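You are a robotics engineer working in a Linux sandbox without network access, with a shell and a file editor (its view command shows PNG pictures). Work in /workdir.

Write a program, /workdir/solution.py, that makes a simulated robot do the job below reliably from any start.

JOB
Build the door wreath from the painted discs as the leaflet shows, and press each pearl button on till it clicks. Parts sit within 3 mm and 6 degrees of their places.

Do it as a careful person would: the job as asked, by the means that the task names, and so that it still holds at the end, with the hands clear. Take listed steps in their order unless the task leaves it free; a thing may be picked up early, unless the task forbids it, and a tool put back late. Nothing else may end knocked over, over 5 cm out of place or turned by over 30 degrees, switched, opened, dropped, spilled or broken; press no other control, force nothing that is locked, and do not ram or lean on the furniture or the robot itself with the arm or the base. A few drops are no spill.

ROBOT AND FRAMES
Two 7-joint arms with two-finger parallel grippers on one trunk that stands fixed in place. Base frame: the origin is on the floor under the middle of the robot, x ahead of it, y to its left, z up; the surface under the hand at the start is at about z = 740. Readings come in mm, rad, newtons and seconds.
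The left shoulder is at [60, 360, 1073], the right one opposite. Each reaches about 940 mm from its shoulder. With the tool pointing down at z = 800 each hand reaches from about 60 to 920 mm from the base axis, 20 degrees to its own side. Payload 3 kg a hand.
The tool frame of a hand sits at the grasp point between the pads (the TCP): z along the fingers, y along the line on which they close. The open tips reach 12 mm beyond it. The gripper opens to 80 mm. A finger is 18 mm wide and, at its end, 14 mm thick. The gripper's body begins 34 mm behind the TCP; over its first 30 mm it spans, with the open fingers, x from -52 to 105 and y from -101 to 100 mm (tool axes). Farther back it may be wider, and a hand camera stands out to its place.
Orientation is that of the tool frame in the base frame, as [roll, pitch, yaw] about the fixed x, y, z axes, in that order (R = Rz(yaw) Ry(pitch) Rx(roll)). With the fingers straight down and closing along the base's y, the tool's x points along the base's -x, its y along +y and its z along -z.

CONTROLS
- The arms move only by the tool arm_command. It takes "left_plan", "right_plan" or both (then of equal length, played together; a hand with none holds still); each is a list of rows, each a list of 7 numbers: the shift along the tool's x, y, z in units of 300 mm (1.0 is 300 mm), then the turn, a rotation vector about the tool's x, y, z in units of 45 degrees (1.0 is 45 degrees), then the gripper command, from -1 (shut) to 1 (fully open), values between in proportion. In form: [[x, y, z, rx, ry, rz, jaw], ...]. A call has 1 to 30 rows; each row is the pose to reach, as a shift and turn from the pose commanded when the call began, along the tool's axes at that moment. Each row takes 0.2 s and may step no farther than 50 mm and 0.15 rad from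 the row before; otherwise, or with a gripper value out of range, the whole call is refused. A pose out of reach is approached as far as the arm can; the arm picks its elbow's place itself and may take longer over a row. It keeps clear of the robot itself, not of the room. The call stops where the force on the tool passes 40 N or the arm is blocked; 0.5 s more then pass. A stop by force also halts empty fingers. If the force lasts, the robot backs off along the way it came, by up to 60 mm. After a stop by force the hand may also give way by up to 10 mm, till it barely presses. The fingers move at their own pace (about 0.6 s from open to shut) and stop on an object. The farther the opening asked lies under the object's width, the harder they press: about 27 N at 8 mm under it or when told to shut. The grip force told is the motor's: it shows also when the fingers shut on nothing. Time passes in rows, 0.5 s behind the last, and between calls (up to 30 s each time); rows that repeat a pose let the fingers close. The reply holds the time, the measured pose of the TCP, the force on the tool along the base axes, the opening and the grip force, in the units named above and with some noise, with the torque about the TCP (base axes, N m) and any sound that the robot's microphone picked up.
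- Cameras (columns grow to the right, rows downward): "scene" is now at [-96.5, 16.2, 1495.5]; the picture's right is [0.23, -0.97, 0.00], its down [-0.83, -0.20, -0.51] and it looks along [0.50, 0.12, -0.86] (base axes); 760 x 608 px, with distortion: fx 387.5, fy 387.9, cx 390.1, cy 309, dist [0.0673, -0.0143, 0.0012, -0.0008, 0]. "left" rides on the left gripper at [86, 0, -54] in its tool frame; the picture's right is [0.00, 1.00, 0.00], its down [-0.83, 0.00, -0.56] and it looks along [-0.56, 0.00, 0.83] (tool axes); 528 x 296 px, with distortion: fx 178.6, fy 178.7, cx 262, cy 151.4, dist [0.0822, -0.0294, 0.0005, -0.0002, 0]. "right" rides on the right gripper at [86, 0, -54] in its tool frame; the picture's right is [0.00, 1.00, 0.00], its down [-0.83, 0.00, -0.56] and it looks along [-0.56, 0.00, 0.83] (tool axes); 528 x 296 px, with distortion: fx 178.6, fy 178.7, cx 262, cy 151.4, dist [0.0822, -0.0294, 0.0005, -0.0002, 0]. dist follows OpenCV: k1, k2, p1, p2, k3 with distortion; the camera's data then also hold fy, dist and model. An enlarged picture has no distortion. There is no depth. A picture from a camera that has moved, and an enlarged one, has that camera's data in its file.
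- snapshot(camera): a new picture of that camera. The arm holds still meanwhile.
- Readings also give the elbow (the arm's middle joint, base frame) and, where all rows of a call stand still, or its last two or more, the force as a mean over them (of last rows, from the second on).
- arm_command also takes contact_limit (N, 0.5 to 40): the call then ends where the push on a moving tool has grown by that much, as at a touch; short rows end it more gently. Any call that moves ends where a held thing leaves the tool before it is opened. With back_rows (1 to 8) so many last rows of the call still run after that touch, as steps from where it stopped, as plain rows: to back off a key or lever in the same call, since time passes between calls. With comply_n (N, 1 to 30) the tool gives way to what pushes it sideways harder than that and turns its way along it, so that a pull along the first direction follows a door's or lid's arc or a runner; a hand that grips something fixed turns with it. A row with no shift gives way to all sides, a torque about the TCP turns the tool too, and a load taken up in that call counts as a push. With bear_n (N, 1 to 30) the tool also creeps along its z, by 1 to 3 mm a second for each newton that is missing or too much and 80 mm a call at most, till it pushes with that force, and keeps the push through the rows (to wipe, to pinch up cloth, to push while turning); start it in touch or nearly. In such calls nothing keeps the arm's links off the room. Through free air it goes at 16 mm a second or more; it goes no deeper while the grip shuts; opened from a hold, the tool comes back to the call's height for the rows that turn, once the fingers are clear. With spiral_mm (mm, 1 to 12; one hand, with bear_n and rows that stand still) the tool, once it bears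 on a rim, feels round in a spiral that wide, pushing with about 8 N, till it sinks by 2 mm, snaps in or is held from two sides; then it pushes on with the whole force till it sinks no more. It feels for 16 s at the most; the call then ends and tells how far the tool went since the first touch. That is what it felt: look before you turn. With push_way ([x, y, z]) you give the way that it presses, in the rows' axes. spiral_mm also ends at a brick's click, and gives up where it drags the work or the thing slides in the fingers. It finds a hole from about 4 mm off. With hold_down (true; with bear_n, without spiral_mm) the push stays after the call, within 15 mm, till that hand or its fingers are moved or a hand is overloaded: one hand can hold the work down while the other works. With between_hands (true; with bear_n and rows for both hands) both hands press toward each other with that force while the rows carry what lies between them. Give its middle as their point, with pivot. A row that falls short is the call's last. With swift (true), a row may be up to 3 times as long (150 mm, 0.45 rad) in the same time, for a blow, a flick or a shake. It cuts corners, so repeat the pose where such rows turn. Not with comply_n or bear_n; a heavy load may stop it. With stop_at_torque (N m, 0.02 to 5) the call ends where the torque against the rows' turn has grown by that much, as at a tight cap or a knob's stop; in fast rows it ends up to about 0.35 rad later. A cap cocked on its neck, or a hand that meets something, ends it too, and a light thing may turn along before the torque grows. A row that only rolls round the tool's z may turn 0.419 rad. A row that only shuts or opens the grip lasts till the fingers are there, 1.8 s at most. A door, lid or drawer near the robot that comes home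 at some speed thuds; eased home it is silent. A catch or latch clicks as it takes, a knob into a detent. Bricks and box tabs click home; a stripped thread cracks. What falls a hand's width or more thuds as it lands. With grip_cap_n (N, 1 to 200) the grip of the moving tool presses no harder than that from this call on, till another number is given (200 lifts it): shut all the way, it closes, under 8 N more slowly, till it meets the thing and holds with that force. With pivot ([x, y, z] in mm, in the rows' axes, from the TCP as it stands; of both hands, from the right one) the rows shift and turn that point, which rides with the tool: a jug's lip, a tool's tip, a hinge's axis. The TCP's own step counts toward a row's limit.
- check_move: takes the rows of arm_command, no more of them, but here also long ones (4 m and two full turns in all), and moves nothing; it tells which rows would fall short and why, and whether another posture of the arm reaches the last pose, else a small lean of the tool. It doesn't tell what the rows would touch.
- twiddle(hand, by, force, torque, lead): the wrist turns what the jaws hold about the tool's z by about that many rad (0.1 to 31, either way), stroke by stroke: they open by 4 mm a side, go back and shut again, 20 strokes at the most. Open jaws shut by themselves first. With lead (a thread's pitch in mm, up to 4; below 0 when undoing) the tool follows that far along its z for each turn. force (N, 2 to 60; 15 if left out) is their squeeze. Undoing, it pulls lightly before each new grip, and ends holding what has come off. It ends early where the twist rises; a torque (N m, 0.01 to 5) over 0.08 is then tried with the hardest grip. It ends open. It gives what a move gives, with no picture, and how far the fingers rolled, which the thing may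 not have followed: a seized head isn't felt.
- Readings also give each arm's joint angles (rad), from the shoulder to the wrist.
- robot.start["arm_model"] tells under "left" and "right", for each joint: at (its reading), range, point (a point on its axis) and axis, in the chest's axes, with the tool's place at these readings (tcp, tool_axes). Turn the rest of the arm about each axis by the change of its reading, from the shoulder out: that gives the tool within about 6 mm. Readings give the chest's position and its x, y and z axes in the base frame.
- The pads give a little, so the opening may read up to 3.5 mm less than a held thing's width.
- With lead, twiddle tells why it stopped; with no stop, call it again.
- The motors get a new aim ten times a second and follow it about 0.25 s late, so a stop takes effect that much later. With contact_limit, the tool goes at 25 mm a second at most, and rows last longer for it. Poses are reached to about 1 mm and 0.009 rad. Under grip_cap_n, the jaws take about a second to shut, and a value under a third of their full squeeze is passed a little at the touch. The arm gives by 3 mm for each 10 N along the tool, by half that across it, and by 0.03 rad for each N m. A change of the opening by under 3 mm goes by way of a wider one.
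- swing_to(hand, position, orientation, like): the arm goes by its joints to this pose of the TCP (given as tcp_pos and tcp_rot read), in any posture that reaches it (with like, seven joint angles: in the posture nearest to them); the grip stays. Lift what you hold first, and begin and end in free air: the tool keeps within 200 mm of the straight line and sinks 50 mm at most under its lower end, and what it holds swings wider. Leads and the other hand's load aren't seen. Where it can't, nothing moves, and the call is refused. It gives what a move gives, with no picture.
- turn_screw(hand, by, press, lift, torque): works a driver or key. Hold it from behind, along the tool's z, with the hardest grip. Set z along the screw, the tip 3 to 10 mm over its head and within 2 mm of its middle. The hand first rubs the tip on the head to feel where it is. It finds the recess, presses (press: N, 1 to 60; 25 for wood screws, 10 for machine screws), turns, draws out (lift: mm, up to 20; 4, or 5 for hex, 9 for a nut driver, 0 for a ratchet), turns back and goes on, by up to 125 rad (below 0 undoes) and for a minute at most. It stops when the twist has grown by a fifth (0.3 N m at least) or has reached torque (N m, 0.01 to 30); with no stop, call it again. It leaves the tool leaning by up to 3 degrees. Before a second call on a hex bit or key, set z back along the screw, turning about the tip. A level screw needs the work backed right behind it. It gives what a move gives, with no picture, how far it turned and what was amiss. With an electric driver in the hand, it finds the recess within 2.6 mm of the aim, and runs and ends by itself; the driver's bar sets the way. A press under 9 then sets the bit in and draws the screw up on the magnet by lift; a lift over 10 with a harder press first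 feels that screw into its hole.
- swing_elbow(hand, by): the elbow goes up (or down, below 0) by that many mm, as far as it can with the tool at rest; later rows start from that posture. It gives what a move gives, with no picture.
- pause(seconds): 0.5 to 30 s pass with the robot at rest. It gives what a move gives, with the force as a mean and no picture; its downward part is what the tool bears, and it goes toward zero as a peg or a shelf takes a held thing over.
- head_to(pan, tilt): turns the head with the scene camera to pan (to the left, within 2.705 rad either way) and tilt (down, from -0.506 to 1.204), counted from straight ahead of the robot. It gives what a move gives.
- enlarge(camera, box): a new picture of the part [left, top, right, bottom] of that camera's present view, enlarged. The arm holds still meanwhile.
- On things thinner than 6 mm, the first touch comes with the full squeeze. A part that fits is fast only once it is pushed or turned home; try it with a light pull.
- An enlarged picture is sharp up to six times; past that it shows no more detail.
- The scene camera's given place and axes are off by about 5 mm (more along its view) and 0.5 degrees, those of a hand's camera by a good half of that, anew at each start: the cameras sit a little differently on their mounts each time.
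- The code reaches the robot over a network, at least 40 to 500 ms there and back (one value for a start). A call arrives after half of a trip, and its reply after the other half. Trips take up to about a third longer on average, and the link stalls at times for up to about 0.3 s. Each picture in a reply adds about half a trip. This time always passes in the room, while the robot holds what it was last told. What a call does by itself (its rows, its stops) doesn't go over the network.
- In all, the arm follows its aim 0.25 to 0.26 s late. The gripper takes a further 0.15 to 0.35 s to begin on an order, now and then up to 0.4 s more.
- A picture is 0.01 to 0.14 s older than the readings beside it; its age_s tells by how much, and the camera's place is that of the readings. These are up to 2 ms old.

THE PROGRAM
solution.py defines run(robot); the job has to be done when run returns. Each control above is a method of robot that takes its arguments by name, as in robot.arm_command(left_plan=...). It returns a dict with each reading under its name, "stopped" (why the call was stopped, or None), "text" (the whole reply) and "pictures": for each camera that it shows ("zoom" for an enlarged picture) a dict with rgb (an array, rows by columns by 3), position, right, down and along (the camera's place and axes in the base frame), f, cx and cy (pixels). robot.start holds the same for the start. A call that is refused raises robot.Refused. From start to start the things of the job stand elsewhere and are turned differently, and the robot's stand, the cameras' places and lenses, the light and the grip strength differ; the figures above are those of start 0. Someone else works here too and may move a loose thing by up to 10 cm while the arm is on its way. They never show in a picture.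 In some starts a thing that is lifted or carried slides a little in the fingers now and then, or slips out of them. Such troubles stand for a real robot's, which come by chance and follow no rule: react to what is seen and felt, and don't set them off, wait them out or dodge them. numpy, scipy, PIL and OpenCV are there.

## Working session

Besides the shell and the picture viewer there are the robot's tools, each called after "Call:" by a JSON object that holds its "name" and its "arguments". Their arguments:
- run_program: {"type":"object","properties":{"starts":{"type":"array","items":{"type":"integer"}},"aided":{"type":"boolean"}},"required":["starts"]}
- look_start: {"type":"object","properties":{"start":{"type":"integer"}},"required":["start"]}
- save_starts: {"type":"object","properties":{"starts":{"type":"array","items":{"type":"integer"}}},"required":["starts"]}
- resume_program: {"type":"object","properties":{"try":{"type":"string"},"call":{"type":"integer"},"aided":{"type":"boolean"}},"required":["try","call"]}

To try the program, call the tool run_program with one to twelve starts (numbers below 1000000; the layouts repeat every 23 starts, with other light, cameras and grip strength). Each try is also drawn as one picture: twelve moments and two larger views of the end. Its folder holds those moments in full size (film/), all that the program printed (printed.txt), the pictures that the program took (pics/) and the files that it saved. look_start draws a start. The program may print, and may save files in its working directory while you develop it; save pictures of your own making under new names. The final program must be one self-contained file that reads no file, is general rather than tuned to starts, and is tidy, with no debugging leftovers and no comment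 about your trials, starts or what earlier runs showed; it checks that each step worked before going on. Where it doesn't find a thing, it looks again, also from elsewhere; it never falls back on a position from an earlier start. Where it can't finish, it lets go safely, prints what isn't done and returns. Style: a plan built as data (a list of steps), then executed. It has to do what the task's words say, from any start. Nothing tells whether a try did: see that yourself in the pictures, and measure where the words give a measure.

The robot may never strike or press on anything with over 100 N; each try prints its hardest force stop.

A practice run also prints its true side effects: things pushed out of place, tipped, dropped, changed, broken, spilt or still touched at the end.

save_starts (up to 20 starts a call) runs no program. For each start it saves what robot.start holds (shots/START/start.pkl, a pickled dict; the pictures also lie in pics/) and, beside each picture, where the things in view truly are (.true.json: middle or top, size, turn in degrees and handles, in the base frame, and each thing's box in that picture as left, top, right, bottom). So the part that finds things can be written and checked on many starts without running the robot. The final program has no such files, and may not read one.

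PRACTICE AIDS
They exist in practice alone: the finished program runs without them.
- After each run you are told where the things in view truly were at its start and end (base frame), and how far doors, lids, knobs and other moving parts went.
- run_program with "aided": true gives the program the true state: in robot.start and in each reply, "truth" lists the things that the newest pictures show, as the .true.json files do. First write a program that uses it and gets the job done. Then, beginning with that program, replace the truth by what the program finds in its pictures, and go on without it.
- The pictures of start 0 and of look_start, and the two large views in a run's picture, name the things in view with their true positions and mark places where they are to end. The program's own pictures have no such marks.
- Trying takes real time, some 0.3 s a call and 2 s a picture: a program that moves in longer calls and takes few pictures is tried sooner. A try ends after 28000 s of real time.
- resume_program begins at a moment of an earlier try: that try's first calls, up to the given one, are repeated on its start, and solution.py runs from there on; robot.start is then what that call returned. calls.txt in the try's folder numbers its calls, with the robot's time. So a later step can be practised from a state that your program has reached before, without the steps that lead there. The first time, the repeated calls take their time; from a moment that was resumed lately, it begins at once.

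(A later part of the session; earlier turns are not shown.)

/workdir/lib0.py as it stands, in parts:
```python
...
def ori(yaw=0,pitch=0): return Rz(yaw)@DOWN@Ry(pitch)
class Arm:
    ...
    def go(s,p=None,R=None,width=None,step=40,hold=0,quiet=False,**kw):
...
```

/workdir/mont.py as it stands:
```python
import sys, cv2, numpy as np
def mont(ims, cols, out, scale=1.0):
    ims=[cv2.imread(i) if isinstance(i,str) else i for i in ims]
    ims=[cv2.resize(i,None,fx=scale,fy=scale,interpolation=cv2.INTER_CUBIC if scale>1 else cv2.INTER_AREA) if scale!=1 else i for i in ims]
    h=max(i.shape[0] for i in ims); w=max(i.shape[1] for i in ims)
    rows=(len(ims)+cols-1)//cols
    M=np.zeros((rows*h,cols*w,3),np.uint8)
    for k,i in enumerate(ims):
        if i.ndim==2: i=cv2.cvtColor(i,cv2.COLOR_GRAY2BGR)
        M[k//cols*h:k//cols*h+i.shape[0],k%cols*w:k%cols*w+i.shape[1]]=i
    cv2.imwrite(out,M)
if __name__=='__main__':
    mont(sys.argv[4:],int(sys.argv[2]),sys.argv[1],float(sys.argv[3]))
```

```bash
cd /workdir; d=$(ls -d runs/* | tail -1); echo $d; cat $d/printed.txt; ls $d/pics; cat $d/calls.txt
```

```text
runs/003_start0
go left [480. 190. 950.] got [480.1 189.3 949.9] rot err [-0.02 -0.17  0.03] F [ 0.7  0.7 -0.6] w 80.0 stop None clock 1.6 real 0.6 []
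clock: 1.6
left_tcp_pos: [480.1, 189.3, 949.9]
left_tcp_rot: [-3.142, 0.003, 3.141]
left_wrist_force: [0.7, 0.7, -0.6]
left_torque: [0.03, 0.03, -0.02]
left_gripper_width: 80.0
left_gripper_force: 0.1
left_joint angles: [0.227, -0.094, 0.162, 2.529, 0.021, 0.703, 0.372]
left_elbow: [106.9, 333.5, 1394.3]
right_tcp_pos: [563.8, -290.4, 1077.2]
right_tcp_rot: [3.142, 0.0, -3.142]
right_wrist_force: [-0.2, 1.0, -0.7]
right_torque: [-0.02, 0.0, -0.02]
right_gripper_width: 79.9
right_gripper_force: 0.2
right_joint angles: [0.08, -0.12, 0.056, 2.192, 0.009, 1.07, 0.131]
right_elbow: [100.4, -350.2, 1396.3]
left joints allow a turn about the tool's z of: [4.014, -1.745]
chest position: [0.1, 0.1, 1073.0]
chest axes: [[1.0, 0.0, -0.0001], [0.0, 1.0, 0.0], [0.0001, 0.0, 1.0]]
head pan, tilt: [0.236, 1.033]
dict_keys(['stopped', 'text', 'clock', 'left_tcp_pos', 'left_tcp_rot', 'left_wrist_force', 'left_torque', 'left_gripper_width', 'left_gripper_force', 'left_joint angles', 'left_elbow', 'right_tcp_pos', 'right_tcp_rot', 'right_wrist_force', 'right_torque', 'right_gripper_width', 'right_gripper_force', 'right_joint angles', 'right_elbow', "left joints allow a turn about the tool's z of", 'chest position', 'chest axes', 'head pan, tilt', 'truth', 'pictures'])
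<class 'dict'>
{'name': 'wreath ring', 'centre': [448.0, 190.0, 772.0], 'size': [259.0, 304.0, 64.0], 'yaw': -90.0, 'tilt': 0, 'foot_top_z': [740.0, 803.0]}
{'name': 'short spacer', 'centre': [606.0, 346.0, 746.0], 'size': [22.0, 22.0, 12.0], 'yaw': -2.0, 'tilt': 0, 'foot_top_z': [740.0, 752.0]}
{'name': 'violet flower disc', 'centre': [353.0, 570.0, 756.0], 'size': [120.0, 120.0, 14.0], 'yaw': -90.0, 'tilt': 0, 'foot_top_z': [749.0, 763.0]}
{'name': 'tall spacer', 'centre': [336.0, -337.0, 754.0], 'size': [22.0, 22.0, 28.0], 'yaw': 70.0, 'tilt': 0, 'foot_top_z': [740.0, 768.0]}
{'name': 'yellow flower disc', 'centre': [353.0, -190.0, 756.0], 'size': [120.0, 120.0, 14.0], 'yaw': -40.0, 'tilt': 0, 'foot_top_z': [749.0, 763.0]}
{'name': 'short spacer', 'centre': [309.0, 431.0, 755.0], 'size': [22.0, 22.0, 12.0], 'yaw': -113.0, 'tilt': 0, 'foot_top_z': [749.0, 761.0]}
{'name': 'pink flower disc', 'centre': [456.0, 440.0, 756.0], 'size': [120.0, 120.0, 14.0], 'yaw': 10.0, 'tilt': 0, 'foot_top_z': [749.0, 763.0]}
{'name': 'tall spacer', 'centre': [456.0, -193.0, 763.0], 'size': [22.0, 22.0, 28.0], 'yaw': -90.0, 'tilt': 0, 'foot_top_z': [749.0, 777.0]}
{'name': 'blue flower disc', 'centre': [456.0, -60.0, 756.0], 'size': [120.0, 120.0, 14.0], 'yaw': 60.0, 'tilt': 0, 'foot_top_z': [749.0, 763.0]}
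{'name': 'red flower disc', 'centre': [559.0, 570.0, 756.0], 'size': [120.0, 120.0, 14.0], 'yaw': 110.0, 'tilt': 0, 'foot_top_z': [749.0, 763.0]}
{'name': 'tall spacer', 'centre': [349.0, 25.0, 750.0], 'size': [22.0, 22.0, 28.0], 'yaw': 2.0, 'tilt': 90, 'foot_top_z': [736.0, 765.0]}
{'name': 'white flower disc', 'centre': [559.0, -190.0, 756.0], 'size': [120.0, 120.0, 14.0], 'yaw': 160.0, 'tilt': 0, 'foot_top_z': [749.0, 763.0]}
{'name': 'wooden bow', 'centre': [566.0, 440.0, 758.0], 'size': [88.0, 52.0, 18.0], 'yaw': -90.0, 'tilt': 0, 'foot_top_z': [749.0, 767.0]}
{'name': 'wooden butterfly', 'centre': [577.0, -60.0, 758.0], 'size': [73.0, 50.0, 18.0], 'yaw': -90.0, 'tilt': 0, 'foot_top_z': [749.0, 767.0]}
{'name': 'pearl button', 'centre': [573.0, 709.0, 748.0], 'size': [18.0, 18.0, 16.0], 'yaw': -127.0, 'tilt': 0, 'foot_top_z': [740.0, 756.0]}
{'name': 'pearl button', 'centre': [304.0, -58.0, 757.0], 'size': [18.0, 18.0, 16.0], 'yaw': 147.0, 'tilt': 0, 'foot_top_z': [749.0, 765.0]}
go left [480. 190. 950.] got [479.3 190.1 949.7] rot err [-0.03 -0.    0.03] F [-0.4  0.4 -0.1] w 80.0 stop None clock 2.4 real 0.3 []
go left [480. 190. 950.] got [480.8 190.4 950. ] rot err [-0.03 -0.    0.03] F [0.4 0.3 0.1] w 80.0 stop None clock 3.3 real 0.3 []
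go left [480. 190. 900.] got [479.7 189.7 900.7] rot err [-0.03 -0.    0.03] F [ 0.4 -0.5  0.1] w 80.0 stop None clock 4.3 real 0.4 []
snap 0.5632541179656982 taken dict_keys(['stopped', 'text', 'taken', 'truth', 'pictures'])
enl 0.3692512512207031 1.88 times; it has an f, cx and cy of its own
pause 0.3747079372406006 clock: 5.8
left_tcp_pos: [479.7, 189.7, 900.7]
left_tcp_rot: [3.141, 0.0, 3.141]
left_wrist_force: [0.5, 0.6, 0.2]
left_mean force: [0.07, -0.11, 0.04]
left_torque: [-0.01, -0.01, 0.03]
left_gripper_width: 80.0
left_gripper_force: 0.0
left_joint angles: [0.222, 0.021, 0.162, 2.553, -0.007, 0.567, 0.391]
left_elbow: [141.0, 326.9, 1387.3]
right_tcp_pos: [563.6, -290.5, 1077.3]
right_tcp_rot: [3.142, 0.0, -3.142]
right_wrist_force: [0.2, 1.2, -0.1]
right_mean force: [-0.31, -0.02, -0.02]
right_torque: [-0.02, 0.03, 0.0]
right_gripper_width: 79.9
right_gripper_force: 0.1
right_joint angles: [0.08, -0.12, 0.056, 2.192, 0.007, 1.07, 0.133]
right_elbow: [100.4, -350.2, 1396.3]
chest position: [0.0, 0.0, 1073.0]
chest axes: [[1.0, 0.0, 0.0], [0.0, 1.0, 0.0], [0.0, 0.0, 1.0]]
head pan, tilt: [0.236, 1.033]
check 0.6217789649963379 left hand would fall short: row 2 (row 2: the arm is stretched; short by 232.0 mm and 0.0 rad; no clear posture reaches the last pose from here) dict_keys(['stopped', 'text', 'left hand would fall short', 'truth', 'pictures'])
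swing 0.8117921352386475 clock: 8.2
left_tcp_pos: [299.4, 600.1, 1049.6]
left_tcp_rot: [3.138, 0.0, 3.142]
left_wrist_force: [0.3, 1.5, -0.2]
left_torque: [-0.01, 0.0, 0.02]
left_gripper_width: 80.0
left_gripper_force: 0.1
left_joint angles: [-0.115, -0.785, -0.627, 2.71, -0.475, 1.155, -0.384]
left_elbow: [-123.0, 391.3, 1342.6]
right_tcp_pos: [563.6, -290.1, 1077.3]
right_tcp_rot: [3.142, 0.0, -3.142]
right_wrist_force: [0.0, -0.3, 0.4]
right_torque: [-0.04, 0.04, 0.04]
right_gripper_width: 79.9
right_gripper_force: 0.1
right_joint angles: [0.08, -0.12, 0.056, 2.192, 0.007, 1.07, 0.133]
right_elbow: [100.4, -350.2, 1396.3]
chest position: [-0.1, 0.0, 1073.0]
chest axes: [[1.0, 0.0002, 0.0], [-0.0002, 1.0, 0.0], [0.0, 0.0, 1.0]]
head pan, tilt: [0.236, 1.033]
head 0.3493368625640869 clock: 9.4
left_tcp_pos: [299.6, 600.0, 1049.6]
left_tcp_rot: [3.138, 0.0, 3.142]
left_wrist_force: [-0.8, -0.1, -0.3]
left_torque: [0.02, 0.05, 0.02]
left_gripper_width: 80.0
left_gripper_force: 0.0
left_joint angles: [-0.115, -0.785, -0.627, 2.71, -0.475, 1.155, -0.384]
left_elbow: [-123.0, 391.3, 1342.6]
right_tcp_pos: [563.6, -290.6, 1077.3]
right_tcp_rot: [3.142, 0.0, -3.142]
right_wrist_force: [1.2, -0.2, 0.0]
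right_torque: [0.01, 0.02, 0.01]
right_gripper_width: 79.9
right_gripper_force: 0.0
right_joint angles: [0.08, -0.12, 0.056, 2.192, 0.007, 1.07, 0.133]
right_elbow: [100.4, -350.2, 1396.3]
chest position: [0.0, 0.0, 1073.0]
chest axes: [[1.0, 0.0, 0.0], [0.0, 1.0, 0.0], [0.0, 0.0, 1.0]]
head pan, tilt: [0.251, 0.949] dict_keys([])
go left [ 100.  750. 1100.] got [ 140.7  720.1 1090.6] rot err [ 0.02  0.12 11.38] F [ 0.7 -0.5 -0.3] w 80.0 stop stopped in row 8 (left hand): the force on the tool passed its limit at 40 N (the readings are from after the stop); the commanded pose is now the measured one clock 11.6 real 0.8 []
go right [ 300. -600. 1100.] got [ 299.6 -600.  1100.2] rot err [-0.32 -0.    0.11] F [-0.4 -1.5 -0.7] w 79.9 stop None clock 14.4 real 1.5 []
{'name': 'wreath ring', 'centre': [448.0, 190.0, 772.0], 'size': [259.0, 304.0, 64.0], 'yaw': -90.0, 'tilt': 0, 'foot_top_z': [740.0, 803.0]}
{'name': 'short spacer', 'centre': [606.0, 346.0, 746.0], 'size': [22.0, 22.0, 12.0], 'yaw': -2.0, 'tilt': 0, 'foot_top_z': [740.0, 752.0]}
{'name': 'violet flower disc', 'centre': [353.0, 570.0, 756.0], 'size': [120.0, 120.0, 14.0], 'yaw': -90.0, 'tilt': 0, 'foot_top_z': [749.0, 763.0]}
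{'name': 'tall spacer', 'centre': [336.0, -337.0, 754.0], 'size': [22.0, 22.0, 28.0], 'yaw': 70.0, 'tilt': 0, 'foot_top_z': [740.0, 768.0]}
{'name': 'yellow flower disc', 'centre': [353.0, -190.0, 756.0], 'size': [120.0, 120.0, 14.0], 'yaw': -40.0, 'tilt': 0, 'foot_top_z': [749.0, 763.0]}
{'name': 'short spacer', 'centre': [309.0, 431.0, 755.0], 'size': [22.0, 22.0, 12.0], 'yaw': -113.0, 'tilt': 0, 'foot_top_z': [749.0, 761.0]}
{'name': 'pink flower disc', 'centre': [456.0, 440.0, 756.0], 'size': [120.0, 120.0, 14.0], 'yaw': 10.0, 'tilt': 0, 'foot_top_z': [749.0, 763.0]}
{'name': 'tall spacer', 'centre': [456.0, -193.0, 763.0], 'size': [22.0, 22.0, 28.0], 'yaw': -90.0, 'tilt': 0, 'foot_top_z': [749.0, 777.0]}
{'name': 'blue flower disc', 'centre': [456.0, -60.0, 756.0], 'size': [120.0, 120.0, 14.0], 'yaw': 60.0, 'tilt': 0, 'foot_top_z': [749.0, 763.0]}
{'name': 'short spacer', 'centre': [428.0, 729.0, 746.0], 'size': [22.0, 22.0, 12.0], 'yaw': -48.0, 'tilt': 0, 'foot_top_z': [740.0, 752.0]}
{'name': 'red flower disc', 'centre': [559.0, 570.0, 756.0], 'size': [120.0, 120.0, 14.0], 'yaw': 110.0, 'tilt': 0, 'foot_top_z': [749.0, 763.0]}
{'name': 'tall spacer', 'centre': [349.0, 25.0, 750.0], 'size': [22.0, 22.0, 28.0], 'yaw': 2.0, 'tilt': 90, 'foot_top_z': [736.0, 765.0]}
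{'name': 'white flower disc', 'centre': [559.0, -190.0, 756.0], 'size': [120.0, 120.0, 14.0], 'yaw': 160.0, 'tilt': 0, 'foot_top_z': [749.0, 763.0]}
{'name': 'wooden bow', 'centre': [566.0, 440.0, 758.0], 'size': [88.0, 52.0, 18.0], 'yaw': -90.0, 'tilt': 0, 'foot_top_z': [749.0, 767.0]}
{'name': 'wooden butterfly', 'centre': [577.0, -60.0, 758.0], 'size': [73.0, 50.0, 18.0], 'yaw': -90.0, 'tilt': 0, 'foot_top_z': [749.0, 767.0]}
{'name': 'pearl button', 'centre': [573.0, 709.0, 748.0], 'size': [18.0, 18.0, 16.0], 'yaw': -127.0, 'tilt': 0, 'foot_top_z': [740.0, 756.0]}
['Refused', '__class__', '__delattr__', '__dict__', '__dir__', '__doc__', '__eq__', '__firstlineno__', '__format__', '__ge__', '__getattr__', '__getattribute__', '__getstate__', '__gt__', '__hash__', '__init__', '__init_subclass__', '__le__', '__lt__', '__module__', '__ne__', '__new__', '__reduce__', '__reduce_ex__', '__repr__', '__setattr__', '__sizeof__', '__static_attributes__', '__str__', '__subclasshook__', '__weakref__', '_answer', '_n', 'start']
000_left.json
000_left.png
000_right.json
000_right.png
000_scene.json
000_scene.png
005_left.json
005_left.png
006_zoom.json
006_zoom.png
015_scene.json
015_scene.png
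1 1.6 s arm_command
2 2.4 s arm_command
3 3.3 s arm_command
4 4.3 s arm_command
5 4.4 s snapshot
6 4.6 s enlarge
7 5.8 s pause
8 6.0 s check_move
9 8.2 s swing_to
10 9.4 s head_to
11 11.6 s arm_command
12 14.4 s arm_command
13 14.6 s snapshot
```

View /workdir/runs/003_start0/pics/015_scene.png

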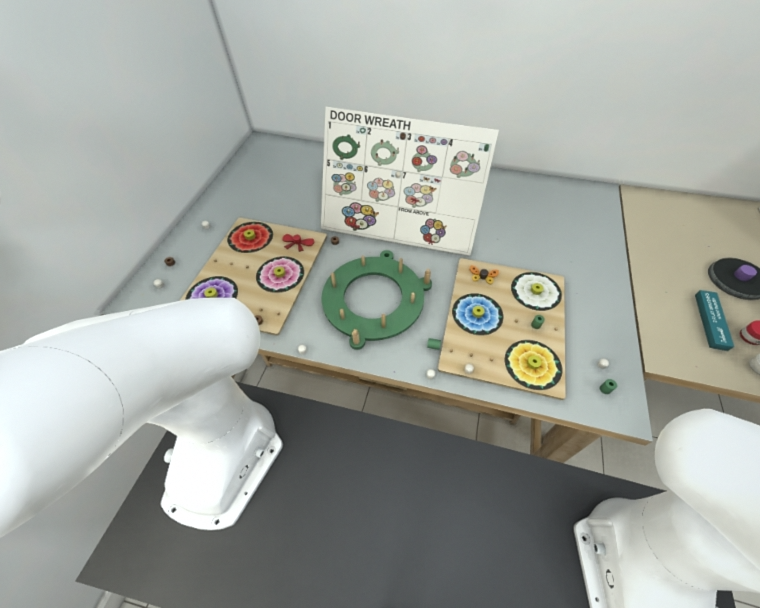

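```bash
cd /workdir; python3 mont.py v/a.png 1 2 runs/003_start0/pics/005_left.png runs/003_start0/pics/006_zoom.png
```

```text
(no output)
```

View /workdir/v/a.png

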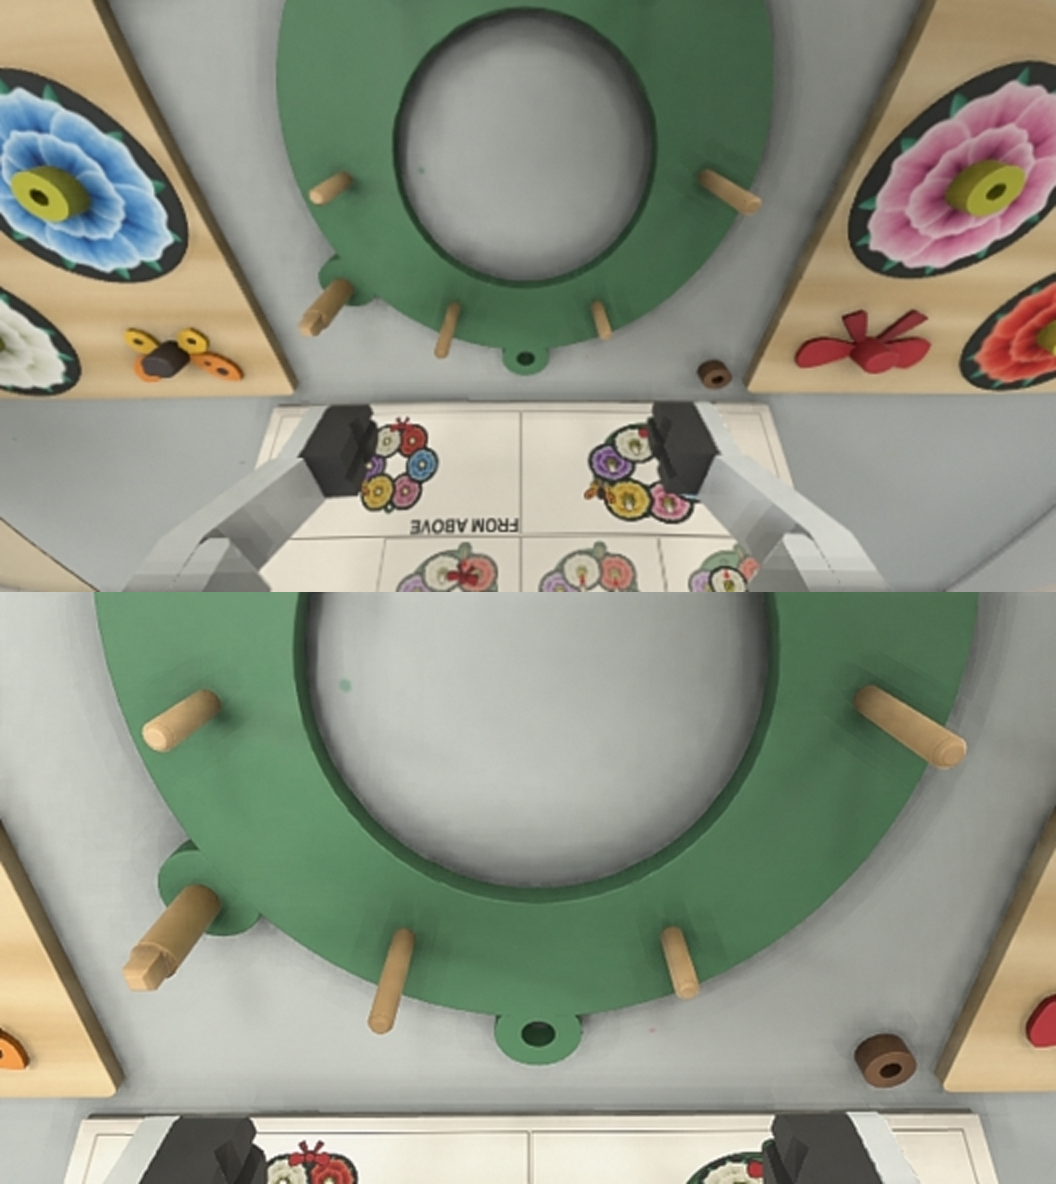

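```bash
cd /workdir; cat > util.py <<'E'
import numpy as np, cv2, json, pickle
np.set_printoptions(precision=2,suppress=True,linewidth=200)
def load(path):
    d=json.load(open(path[:-4]+'.json')); d['rgb']=cv2.imread(path)[:,:,::-1].copy()
    for k in ('position','right','down','along'): d[k]=np.array(d[k],float)
    return d
def rays(p,uv):
    uv=np.array(uv,float).reshape(-1,1,2)
    K=np.array([[p['f'],0,p['cx']],[0,p.get('fy',p['f']),p['cy']],[0,0,1]])
    n=cv2.undistortPoints(uv,K,np.array(p.get('dist',[0]*5),float)).reshape(-1,2)
    return n[:,:1]*p['right']+n[:,1:]*p['down']+p['along']
def onz(p,uv,z):
    d=rays(p,uv); return p['position']+d*((z-p['position'][2])/d[:,2])[:,None]
def tri(ps,uvs):
    A=np.zeros((3,3));b=np.zeros(3)
    for p,uv in zip(ps,uvs):
        d=rays(p,uv)[0]; d/=np.linalg.norm(d); M=np.eye(3)-np.outer(d,d); A+=M; b+=M@p['position']
    return np.linalg.solve(A,b)
E
python3 - <<'E'
from util import *
p=load('runs/003_start0/pics/015_scene.png')
print('table corner, left edge, right back, right front, front',onz(p,[(251,131),(105,308),(619,184),(651,441),(262,351)],740))
print('leaflet bottom',onz(p,[(321,230),(472,255)],740))
print('boards',onz(p,[(238,218),(327,234),(279,333),(460,258),(565,275),(565,396),(439,370)],749))
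l=load('runs/003_start0/pics/000_left.png')
print('leaflet top',tri([p,l],[(498,129),(29,284)]), tri([p,l],[(472,255),(105,77)]), tri([p,l],[(321,230),(362,76)]))
E
```

```text
table corner, left edge, right back, right front, front [[1057.14  813.6   740.  ]
 [ 274.24  802.43  740.  ]
 [1062.37 -405.93  740.  ]
 [ 261.72 -402.    740.  ]
 [ 254.78  401.1   740.  ]]
leaflet bottom [[652.9  409.37 740.  ]
 [662.47 -14.79 740.  ]]
boards [[ 630.1   646.32  749.  ]
 [ 633.38  383.38  749.  ]
 [ 302.83  379.87  749.  ]
 [ 635.2    14.62  749.  ]
 [ 641.1  -248.33  749.  ]
 [ 308.17 -246.11  749.  ]
 [ 300.73   10.64  749.  ]]
leaflet top [ 783.53   -8.37 1012.65] [633.55 -17.99 778.58] [642.65 399.42 748.13]
```

```bash
cd /workdir; cat >> lib0.py <<'E'
CAM=np.array([86.,0,-54]); CAMR=np.array([[0,1,0],[-.8271,0,-.562],[-.562,0,.8271]]).T
def look(robot,A,target,yaw=0,pitch=0,dist=130,span=70,off=(0,0),lift=None):
    R=ori(yaw,pitch); target=np.array(target,float)
    c=np.array([off[0],off[1],dist])
    p=target-R@(CAM+CAMR@c)
    if lift: 
        A.go([A.p[0],A.p[1],lift],quiet=True); A.go([p[0],p[1],lift],R,quiet=True)
    A.go(p,R,hold=1)
    return zoom(robot,A,target,span)
def zoom(robot,A,target,span):
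    c=CAMR.T@(A.R.T@(np.array(target)-A.p)-CAM)
    u=262+178.6*c[0]/c[2]; v=151.4+178.7*c[1]/c[2]; h=max(25,178.6*span/2/c[2]); w=h*528/296
    box=[int(max(0,u-w)),int(max(0,v-h)),int(min(527,u+w)),int(min(295,v+h))]
    r=robot.enlarge(camera=A.side,box=box)
    return r['pictures']['zoom']
E
cat > exp.py <<'E'
def run(robot):
    L=Arm(robot,'left'); R=Arm(robot,'right')
    L.go([480,300,950],ori())
    out=[]
    def rec(name,A,*a,**k):
        z=look(robot,A,*a,**k); out.append((name,z,A.p,A.R))
    for yaw,pitch,dist,off in [(0,0,130,(0,0)),(60,0,130,(0,0)),(90,0,140,(0,20)),(-60,0,130,(0,0)),(-90,0,220,(0,0)),(0,25,130,(0,0)),(0,-20,160,(0,0)),(0,0,220,(80,0)),(0,0,220,(-80,30))]:
        rec('pink',L,[456,440,763],yaw,pitch,dist,60,off)
    rec('pinkwide',L,[456,440,755],0,30,160,130)
    for yaw,pitch in [(0,0),(0,34),(70,0),(-70,0),(0,-20)]:
        rec('bow',L,[572,440,760],yaw,pitch,150,70)
    for yaw,pitch in [(0,0),(0,-25),(70,0)]:
        rec('short',L,[309,431,755],yaw,pitch,150,40)
    for yaw,pitch in [(0,0),(0,34),(70,0),(-70,0)]:
        rec('ring',L,[448,190,760],yaw,pitch,260,320,lift=950)
    for name,t in [('peg0',[448+82,190+47,775]),('peg1',[448+82,190-47,785]),('postF',[448+70,190-121,790]),('postB',[448-140,190,790])]:
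        for yaw,pitch in [(0,0),(0,-20),(70,0),(-70,0)]:
            rec(name,L,t,yaw,pitch,150,65)
    L.go([400,300,1000],ori())
    for yaw,pitch in [(0,0),(0,34),(70,0),(-70,0),(0,-20)]:
        rec('fly',R,[577,-60,760],yaw,pitch,150,60,lift=950 if yaw==0 and pitch==0 else None)
    for yaw,pitch in [(0,0),(0,-25),(70,0)]:
        rec('tall',R,[456,-193,763],yaw,pitch,150,50)
    for yaw,pitch in [(0,0),(0,-25),(70,0)]:
        rec('pearl',R,[304,-58,757],yaw,pitch,150,35)
    for yaw,pitch in [(0,0),(0,-25),(70,0)]:
        rec('lying',R,[349,25,751],yaw,pitch,150,50)
    pickle.dump(out,open('views.pkl','wb'))
E
cat lib0.py exp.py > solution.py
```

```text
(no output)
```

Call:
{"name": "run_program", "arguments": {"starts": [0]}}

```text
start 0: the program ran to its end; ended at 164 s after 116 calls; force stops 0; side effects: none; picture: runs/004_start0/film.png
truly, at the start (base frame, mm): wreath ring middle [448.0, 190.0, 772.0], turned -90.0 degrees; short spacer middle [606.0, 346.0, 746.0], turned -2.0 degrees; violet flower disc middle [353.0, 570.0, 756.0], turned -90.0 degrees; tall spacer middle [336.0, -337.0, 754.0], turned 70.0 degrees; yellow flower disc middle [353.0, -190.0, 756.0], turned -40.0 degrees; short spacer middle [309.0, 431.0, 755.0], turned -113.0 degrees; pink flower disc middle [456.0, 440.0, 756.0], turned 10.0 degrees; tall spacer middle [456.0, -193.0, 763.0], turned -90.0 degrees; blue flower disc middle [456.0, -60.0, 756.0], turned 60.0 degrees; red flower disc middle [559.0, 570.0, 756.0], turned 110.0 degrees; tall spacer middle [349.0, 25.0, 750.0], turned 2.0 degrees; white flower disc middle [559.0, -190.0, 756.0], turned 160.0 degrees; wooden bow middle [566.0, 440.0, 758.0], turned -90.0 degrees; wooden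 butterfly middle [577.0, -60.0, 758.0], turned -90.0 degrees; pearl button middle [573.0, 709.0, 748.0], turned -127.0 degrees; pearl button middle [304.0, -58.0, 757.0], turned 147.0 degrees
truly, at the end (base frame, mm): wreath ring middle [448.0, 190.0, 772.0], turned -90.0 degrees; short spacer middle [606.0, 346.0, 746.0], turned -2.0 degrees; blue flower disc middle [456.0, -60.0, 756.0], turned 60.0 degrees; red flower disc middle [559.0, 570.0, 756.0], turned 110.0 degrees; tall spacer middle [349.0, 25.0, 750.0], turned 2.0 degrees; white flower disc middle [559.0, -190.0, 756.0], turned 160.0 degrees; wooden bow middle [566.0, 440.0, 758.0], turned -90.0 degrees; wooden butterfly middle [577.0, -60.0, 758.0], turned -90.0 degrees; pearl button middle [304.0, -58.0, 757.0], turned 147.0 degrees; pearl button middle [266.0, 306.0, 748.0], turned -176.0 degrees; pearl button middle [276.0, 18.0, 748.0], turned -33.0 degrees; tall spacer board middle [456.0, -125.0, 747.0], turned -90.0 degrees; short spacer board middle [456.0, 505.0, 747.0], turned -90.0 degrees; wreath leaflet middle [738.0, 190.0, 873.0], turned -90.0 degrees
.   0.3 -0.1] w 80.0 stop None clock 111.0 real 0.6 []
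go left [308.58 191.6  860.06] got [308.6 191.7 860.3] rot err [-0.03 -0.23 -0.11] F [-1.2 -0.8 -0.3] w 80.0 stop None clock 113.8 real 1.0 []
go left [308.58 188.4  860.06] got [308.8 188.4 860.2] rot err [ 0.09 -0.11  0.22] F [ 0.2 -0.4  0.4] w 80.0 stop None clock 118.5 real 1.5 []
go left [ 400.  300. 1000.] got [ 399.8  300.3 1000.2] rot err [-0.21 -0.23 -0.38] F [0.  1.4 0.7] w 80.0 stop None clock 121.1 real 1.0 []
go right [578.7  -60.   830.07] got [579.6 -60.9 829.7] rot err [-0.02  0.   -0.03] F [0.2 0.3 0.6] w 79.9 stop None clock 126.0 real 0.6 []
go right [617.59 -60.   817.14] got [616.9 -58.9 817.7] rot err [-0.15  0.21 -0.5 ] F [-0.9  0.1 -0.5] w 79.9 stop None clock 128.0 real 0.7 []
go right [577.58 -58.4  830.06] got [577.7 -58.7 829.6] rot err [0.44 0.   0.18] F [-0.5 -0.5 -0.1] w 79.9 stop None clock 131.1 real 1.0 []
go right [577.58 -61.6  830.06] got [578.1 -60.8 830.2] rot err [0.32 0.17 0.11] F [ 0.1 -0.6  0.9] w 79.9 stop None clock 135.7 real 1.5 []
go right [554.63 -60.   826.42] got [553.7 -60.5 825.8] rot err [ 0.01 -0.11  0.09] F [-0.8 -0.4 -0.3] w 79.9 stop None clock 138.7 real 1.0 []
go right [ 457.7  -193.    833.07] got [ 458.6 -192.6  833.9] rot err [ 0.09 -0.17 -0.38] F [-0.3 -0.5  0.8] w 79.9 stop None clock 140.7 real 0.7 []
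go right [ 427.93 -193.    827.22] got [ 427.7 -193.5  826.2] rot err [ 0.18 -0.1   0.19] F [0.1 0.  0. ] w 79.9 stop None clock 144.9 real 1.4 []
go right [ 456.58 -191.4   833.06] got [ 455.8 -191.3  833.4] rot err [-0.03  0.   -0.11] F [ 0.4  0.1 -0.3] w 79.9 stop None clock 148.0 real 1.0 []
go right [305.7  -58.   827.07] got [306.8 -57.7 827.1] rot err [-0.21 -0.17  0.21] F [-0.2 -0.1  0.2] w 79.9 stop None clock 150.8 real 0.9 []
go right [275.93 -58.   821.22] got [276.  -58.  822.3] rot err [0.13 0.19 0.08] F [ 0.5 -0.3  0.2] w 79.9 stop None clock 152.6 real 0.6 []
go right [304.58 -56.4  827.06] got [304.8 -56.3 826.1] rot err [-0.21  0.11 -0.22] F [-0.2 -0.7 -0.2] w 79.9 stop None clock 155.7 real 1.4 []
go right [350.7   25.   821.07] got [350.1  25.2 821.4] rot err [ 0.21 -0.17  0.03] F [-0.4 -0.1  0. ] w 79.9 stop None clock 158.5 real 0.9 []
go right [320.93  25.   815.22] got [321.4  24.8 815.3] rot err [-0.05  0.19  0.08] F [ 0.1 -0.2  0.5] w 79.9 stop None clock 160.3 real 0.6 []
go right [349.58  26.6  821.06] got [349.7  26.8 821.5] rot err [-0.03 -0.23 -0.22] F [-0.4  0.1  0. ] w 79.9 stop None clock 163.3 real 1.0 []
```

```bash
cd /workdir; d=$(ls -d runs/* | tail -1); echo $d; cut -c1-170 $d/printed.txt; ls $d
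```

```text
runs/004_start0
go left [480. 300. 950.] got [479.9 299.  950. ] rot err [ 0.09 -0.17  0.03] F [ 0.6  0.6 -0.7] w 80.0 stop None clock 1.8 real 0.7 []
go left [468.94 440.   816.52] got [468.  441.2 816.6] rot err [-0.03 -0.    0.03] F [-0.3  0.5 -0.1] w 80.0 stop None clock 3.6 real 0.7 []
go left [462.47 451.21 816.52] got [464.3 450.8 816.6] rot err [-0.49  0.06  0.21] F [ 0.4 -0.1 -0.2] w 80.0 stop None clock 6.3 real 0.8 []
go left [456.   430.78 813.55] got [455.1 430.5 813.8] rot err [ 0.21  0.11 -0.28] F [ 0.  -0.5  0.5] w 80.0 stop None clock 8.1 real 0.6 []
go left [462.47 428.79 816.52] got [462.1 429.  816.6] rot err [0.09 0.17 0.08] F [ 1.6 -0.2 -0.4] w 80.0 stop None clock 12.9 real 1.6 []
go left [456.   477.64 890.96] got [455.9 478.2 890.4] rot err [-0.21  0.   -0.13] F [ 0.   0.4 -0.1] w 80.0 stop None clock 14.8 real 0.6 []
go left [490.35 440.   806.04] got [490.4 440.1 806.7] rot err [-0.    0.04  0.08] F [-0.5 -0.3  0.7] w 80.0 stop None clock 18.2 real 1.2 []
go left [425.52 440.   835.27] got [425.4 440.2 834.9] rot err [0.1  0.   0.19] F [ 0.3  0.1 -0.3] w 80.0 stop None clock 20.9 real 0.9 []
go left [418.36 360.   890.96] got [418.1 358.6 891.1] rot err [ 0.09 -0.11 -0.21] F [ 0.5  0.2 -0.5] w 80.0 stop None clock 22.6 real 0.5 []
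go left [393.55 520.   874.1 ] got [393.2 521.2 873.6] rot err [-0.02  0.   -0.03] F [ 0.4 -0.2 -0.3] w 80.0 stop None clock 24.6 real 0.6 []
go left [491.77 440.   824.8 ] got [493.4 440.1 825. ] rot err [-0.16  0.02 -0.08] F [ 0.4 -0.2 -0.3] w 80.0 stop None clock 26.9 real 0.7 []
go left [573.7  440.   830.07] got [572.6 439.9 830.3] rot err [0.09 0.29 0.15] F [-0.5 -0.1 -0.6] w 80.0 stop None clock 28.7 real 0.6 []
go left [612.59 440.   817.14] got [613.  439.6 816.8] rot err [ 0.24 -0.25  0.03] F [ 0.1 -0.2 -0.8] w 80.0 stop None clock 30.9 real 0.7 []
go left [572.58 441.6  830.06] got [572.6 441.4 830.7] rot err [0.21 0.   0.01] F [-0.3  0.3  0.6] w 80.0 stop None clock 33.9 real 1.0 []
go left [572.58 438.4  830.06] got [572.4 438.2 830.2] rot err [0.09 0.52 0.11] F [0.  0.  0.3] w 80.0 stop None clock 38.5 real 1.5 []
go left [549.63 440.   826.42] got [549.5 440.1 826.4] rot err [ 0.41 -0.17  0.09] F [-0.1 -0.9 -0.2] w 80.0 stop None clock 41.6 real 1.0 []
go left [310.7  431.   825.07] got [312.6 429.6 825.4] rot err [-0.21  0.23 -0.38] F [0.3 0.3 0.3] w 80.0 stop None clock 45.9 real 1.5 []
go left [280.93 431.   819.22] got [309.4 430.8 824.3] rot err [-0.23 22.02 -0.05] F [ 0.4 -0.2  0.1] w 80.0 stop None clock 47.2 real 0.5 []
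go left [309.58 432.6  825.06] got [308.4 432.3 824.3] rot err [ 0.09  0.11 -0.39] F [ 0.3 -0.5 -0.2] w 80.0 stop None clock 50.0 real 1.0 []
go left [387.88 190.   921.05] got [387.9 190.2 921.4] rot err [ 0.02 -0.23 -0.38] F [-0.8  0.7 -0.4] w 80.0 stop None clock 55.7 real 0.4 []
go left [488.21 190.   927.13] got [488.6 190.  927.5] rot err [-0.02 -0.2   0.17] F [-0.2  0.3 -0.7] w 80.0 stop None clock 59.4 real 0.7 []
go left [427.44 133.51 921.05] got [426.4 133.4 921. ] rot err [-0.21 -0.17  0.01] F [-0.6 -0.9  0.1] w 80.0 stop None clock 64.1 real 0.4 []
go left [427.44 246.49 921.05] got [427.8 246.9 920.6] rot err [0.21 0.   0.05] F [-0.4  0.6 -0.2] w 80.0 stop None clock 70.4 real 0.7 []
go left [531.7  237.   845.07] got [530.9 238.4 845.3] rot err [-0.09  0.11 -0.43] F [-1.6  0.3  0.3] w 80.0 stop None clock 73.2 real 1.0 []
go left [507.63 237.   841.42] got [507.8 236.2 841.1] rot err [-0.25 -0.11  0.19] F [-0.7  0.7  0.7] w 80.0 stop None clock 74.8 real 0.5 []
go left [530.58 238.6  845.06] got [530.9 238.4 844.8] rot err [-0.09  0.11  0.18] F [ 0.8  0.7 -0.2] w 80.0 stop None clock 77.9 real 1.1 []
go left [530.58 235.4  845.06] got [530.6 235.2 845. ] rot err [-0.09 -0.11 -0.01] F [ 0.  -0.5 -0.4] w 80.0 stop None clock 82.5 real 1.7 []
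go left [531.7  143.   855.07] got [532.3 143.2 855.2] rot err [-0.03 -0.11 -0.09] F [-0.6 -0.5  0.5] w 80.0 stop None clock 85.3 real 0.9 []
go left [507.63 143.   851.42] got [506.5 143.7 850.8] rot err [ 0.19 -0.11 -0.03] F [0.4 0.  0.1] w 80.0 stop None clock 87.0 real 0.6 []
go left [530.58 144.6  855.06] got [530.7 143.7 855.6] rot err [-0.44 -0.23 -0.28] F [-0.6 -1.  -0.7] w 80.0 stop None clock 90.0 real 1.0 []
go left [530.58 141.4  855.06] got [531.2 141.5 855.5] rot err [-0.21 -0.12  0.39] F [ 0.3 -0.2  0.5] w 80.0 stop None clock 94.6 real 1.6 []
go left [519.7   69.   860.07] got [519.9  69.3 859.4] rot err [ 0.32 -0.12 -0.21] F [ 0.3 -0.2  0.5] w 80.0 stop None clock 97.5 real 1.0 []
go left [495.63  69.   856.42] got [495.   69.  856.8] rot err [ 0.06  0.4  -0.09] F [-0.4 -0.4 -0.7] w 80.0 stop None clock 99.1 real 0.5 []
go left [518.58  70.6  860.06] got [519.1  69.9 860.2] rot err [-0.21 -0.52  0.12] F [0.3 0.  0.2] w 80.0 stop None clock 102.1 real 1.1 []
go left [518.58  67.4  860.06] got [519.3  67.9 860.1] rot err [ 0.21 -0.17 -0.01] F [-0.2 -0.3  0.5] w 80.0 stop None clock 106.7 real 1.5 []
go left [309.7  190.   860.07] got [309.9 189.7 860.1] rot err [ 0.02 -0.4   0.09] F [ 0.6 -0.1 -0.1] w 80.0 stop None clock 109.6 real 1.0 []
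go left [285.63 190.   856.42] got [292.6 189.4 856.8] rot err [ 0.2   6.02 -0.04] F [ 0.   0.3 -0.1] w 80.0 stop None clock 111.0 real 0.6 []
go left [308.58 191.6  860.06] got [308.6 191.7 860.3] rot err [-0.03 -0.23 -0.11] F [-1.2 -0.8 -0.3] w 80.0 stop None clock 113.8 real 1.0 []
go left [308.58 188.4  860.06] got [308.8 188.4 860.2] rot err [ 0.09 -0.11  0.22] F [ 0.2 -0.4  0.4] w 80.0 stop None clock 118.5 real 1.5 []
go left [ 400.  300. 1000.] got [ 399.8  300.3 1000.2] rot err [-0.21 -0.23 -0.38] F [0.  1.4 0.7] w 80.0 stop None clock 121.1 real 1.0 []
go right [578.7  -60.   830.07] got [579.6 -60.9 829.7] rot err [-0.02  0.   -0.03] F [0.2 0.3 0.6] w 79.9 stop None clock 126.0 real 0.6 []
go right [617.59 -60.   817.14] got [616.9 -58.9 817.7] rot err [-0.15  0.21 -0.5 ] F [-0.9  0.1 -0.5] w 79.9 stop None clock 128.0 real 0.7 []
go right [577.58 -58.4  830.06] got [577.7 -58.7 829.6] rot err [0.44 0.   0.18] F [-0.5 -0.5 -0.1] w 79.9 stop None clock 131.1 real 1.0 []
go right [577.58 -61.6  830.06] got [578.1 -60.8 830.2] rot err [0.32 0.17 0.11] F [ 0.1 -0.6  0.9] w 79.9 stop None clock 135.7 real 1.5 []
go right [554.63 -60.   826.42] got [553.7 -60.5 825.8] rot err [ 0.01 -0.11  0.09] F [-0.8 -0.4 -0.3] w 79.9 stop None clock 138.7 real 1.0 []
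go right [ 457.7  -193.    833.07] got [ 458.6 -192.6  833.9] rot err [ 0.09 -0.17 -0.38] F [-0.3 -0.5  0.8] w 79.9 stop None clock 140.7 real 0.7 []
go right [ 427.93 -193.    827.22] got [ 427.7 -193.5  826.2] rot err [ 0.18 -0.1   0.19] F [0.1 0.  0. ] w 79.9 stop None clock 144.9 real 1.4 []
go right [ 456.58 -191.4   833.06] got [ 455.8 -191.3  833.4] rot err [-0.03  0.   -0.11] F [ 0.4  0.1 -0.3] w 79.9 stop None clock 148.0 real 1.0 []
go right [305.7  -58.   827.07] got [306.8 -57.7 827.1] rot err [-0.21 -0.17  0.21] F [-0.2 -0.1  0.2] w 79.9 stop None clock 150.8 real 0.9 []
go right [275.93 -58.   821.22] got [276.  -58.  822.3] rot err [0.13 0.19 0.08] F [ 0.5 -0.3  0.2] w 79.9 stop None clock 152.6 real 0.6 []
go right [304.58 -56.4  827.06] got [304.8 -56.3 826.1] rot err [-0.21  0.11 -0.22] F [-0.2 -0.7 -0.2] w 79.9 stop None clock 155.7 real 1.4 []
go right [350.7   25.   821.07] got [350.1  25.2 821.4] rot err [ 0.21 -0.17  0.03] F [-0.4 -0.1  0. ] w 79.9 stop None clock 158.5 real 0.9 []
go right [320.93  25.   815.22] got [321.4  24.8 815.3] rot err [-0.05  0.19  0.08] F [ 0.1 -0.2  0.5] w 79.9 stop None clock 160.3 real 0.6 []
go right [349.58  26.6  821.06] got [349.7  26.8 821.5] rot err [-0.03 -0.23 -0.22] F [-0.4  0.1  0. ] w 79.9 stop None clock 163.3 real 1.0 []
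calls.txt
film
film.png
pics
printed.txt
solution.py
views.pkl
```

```bash
cd /workdir; cp runs/004_start0/views.pkl views0.pkl; python3 - <<'E'
import pickle,cv2
from mont import mont
V=pickle.load(open('views0.pkl','rb'))
ims=[]
for k,(n,z,p,R) in enumerate(V):
    im=z['rgb'][:,:,::-1].copy(); cv2.putText(im,f'{k} {n}',(5,20),0,.6,(255,0,0),2); ims.append(im)
print(len(ims))
mont(ims[:18],3,'v/a.png'); mont(ims[18:38],3,'v/b.png'); mont(ims[38:],3,'v/c.png')
E
```

```text
52
```

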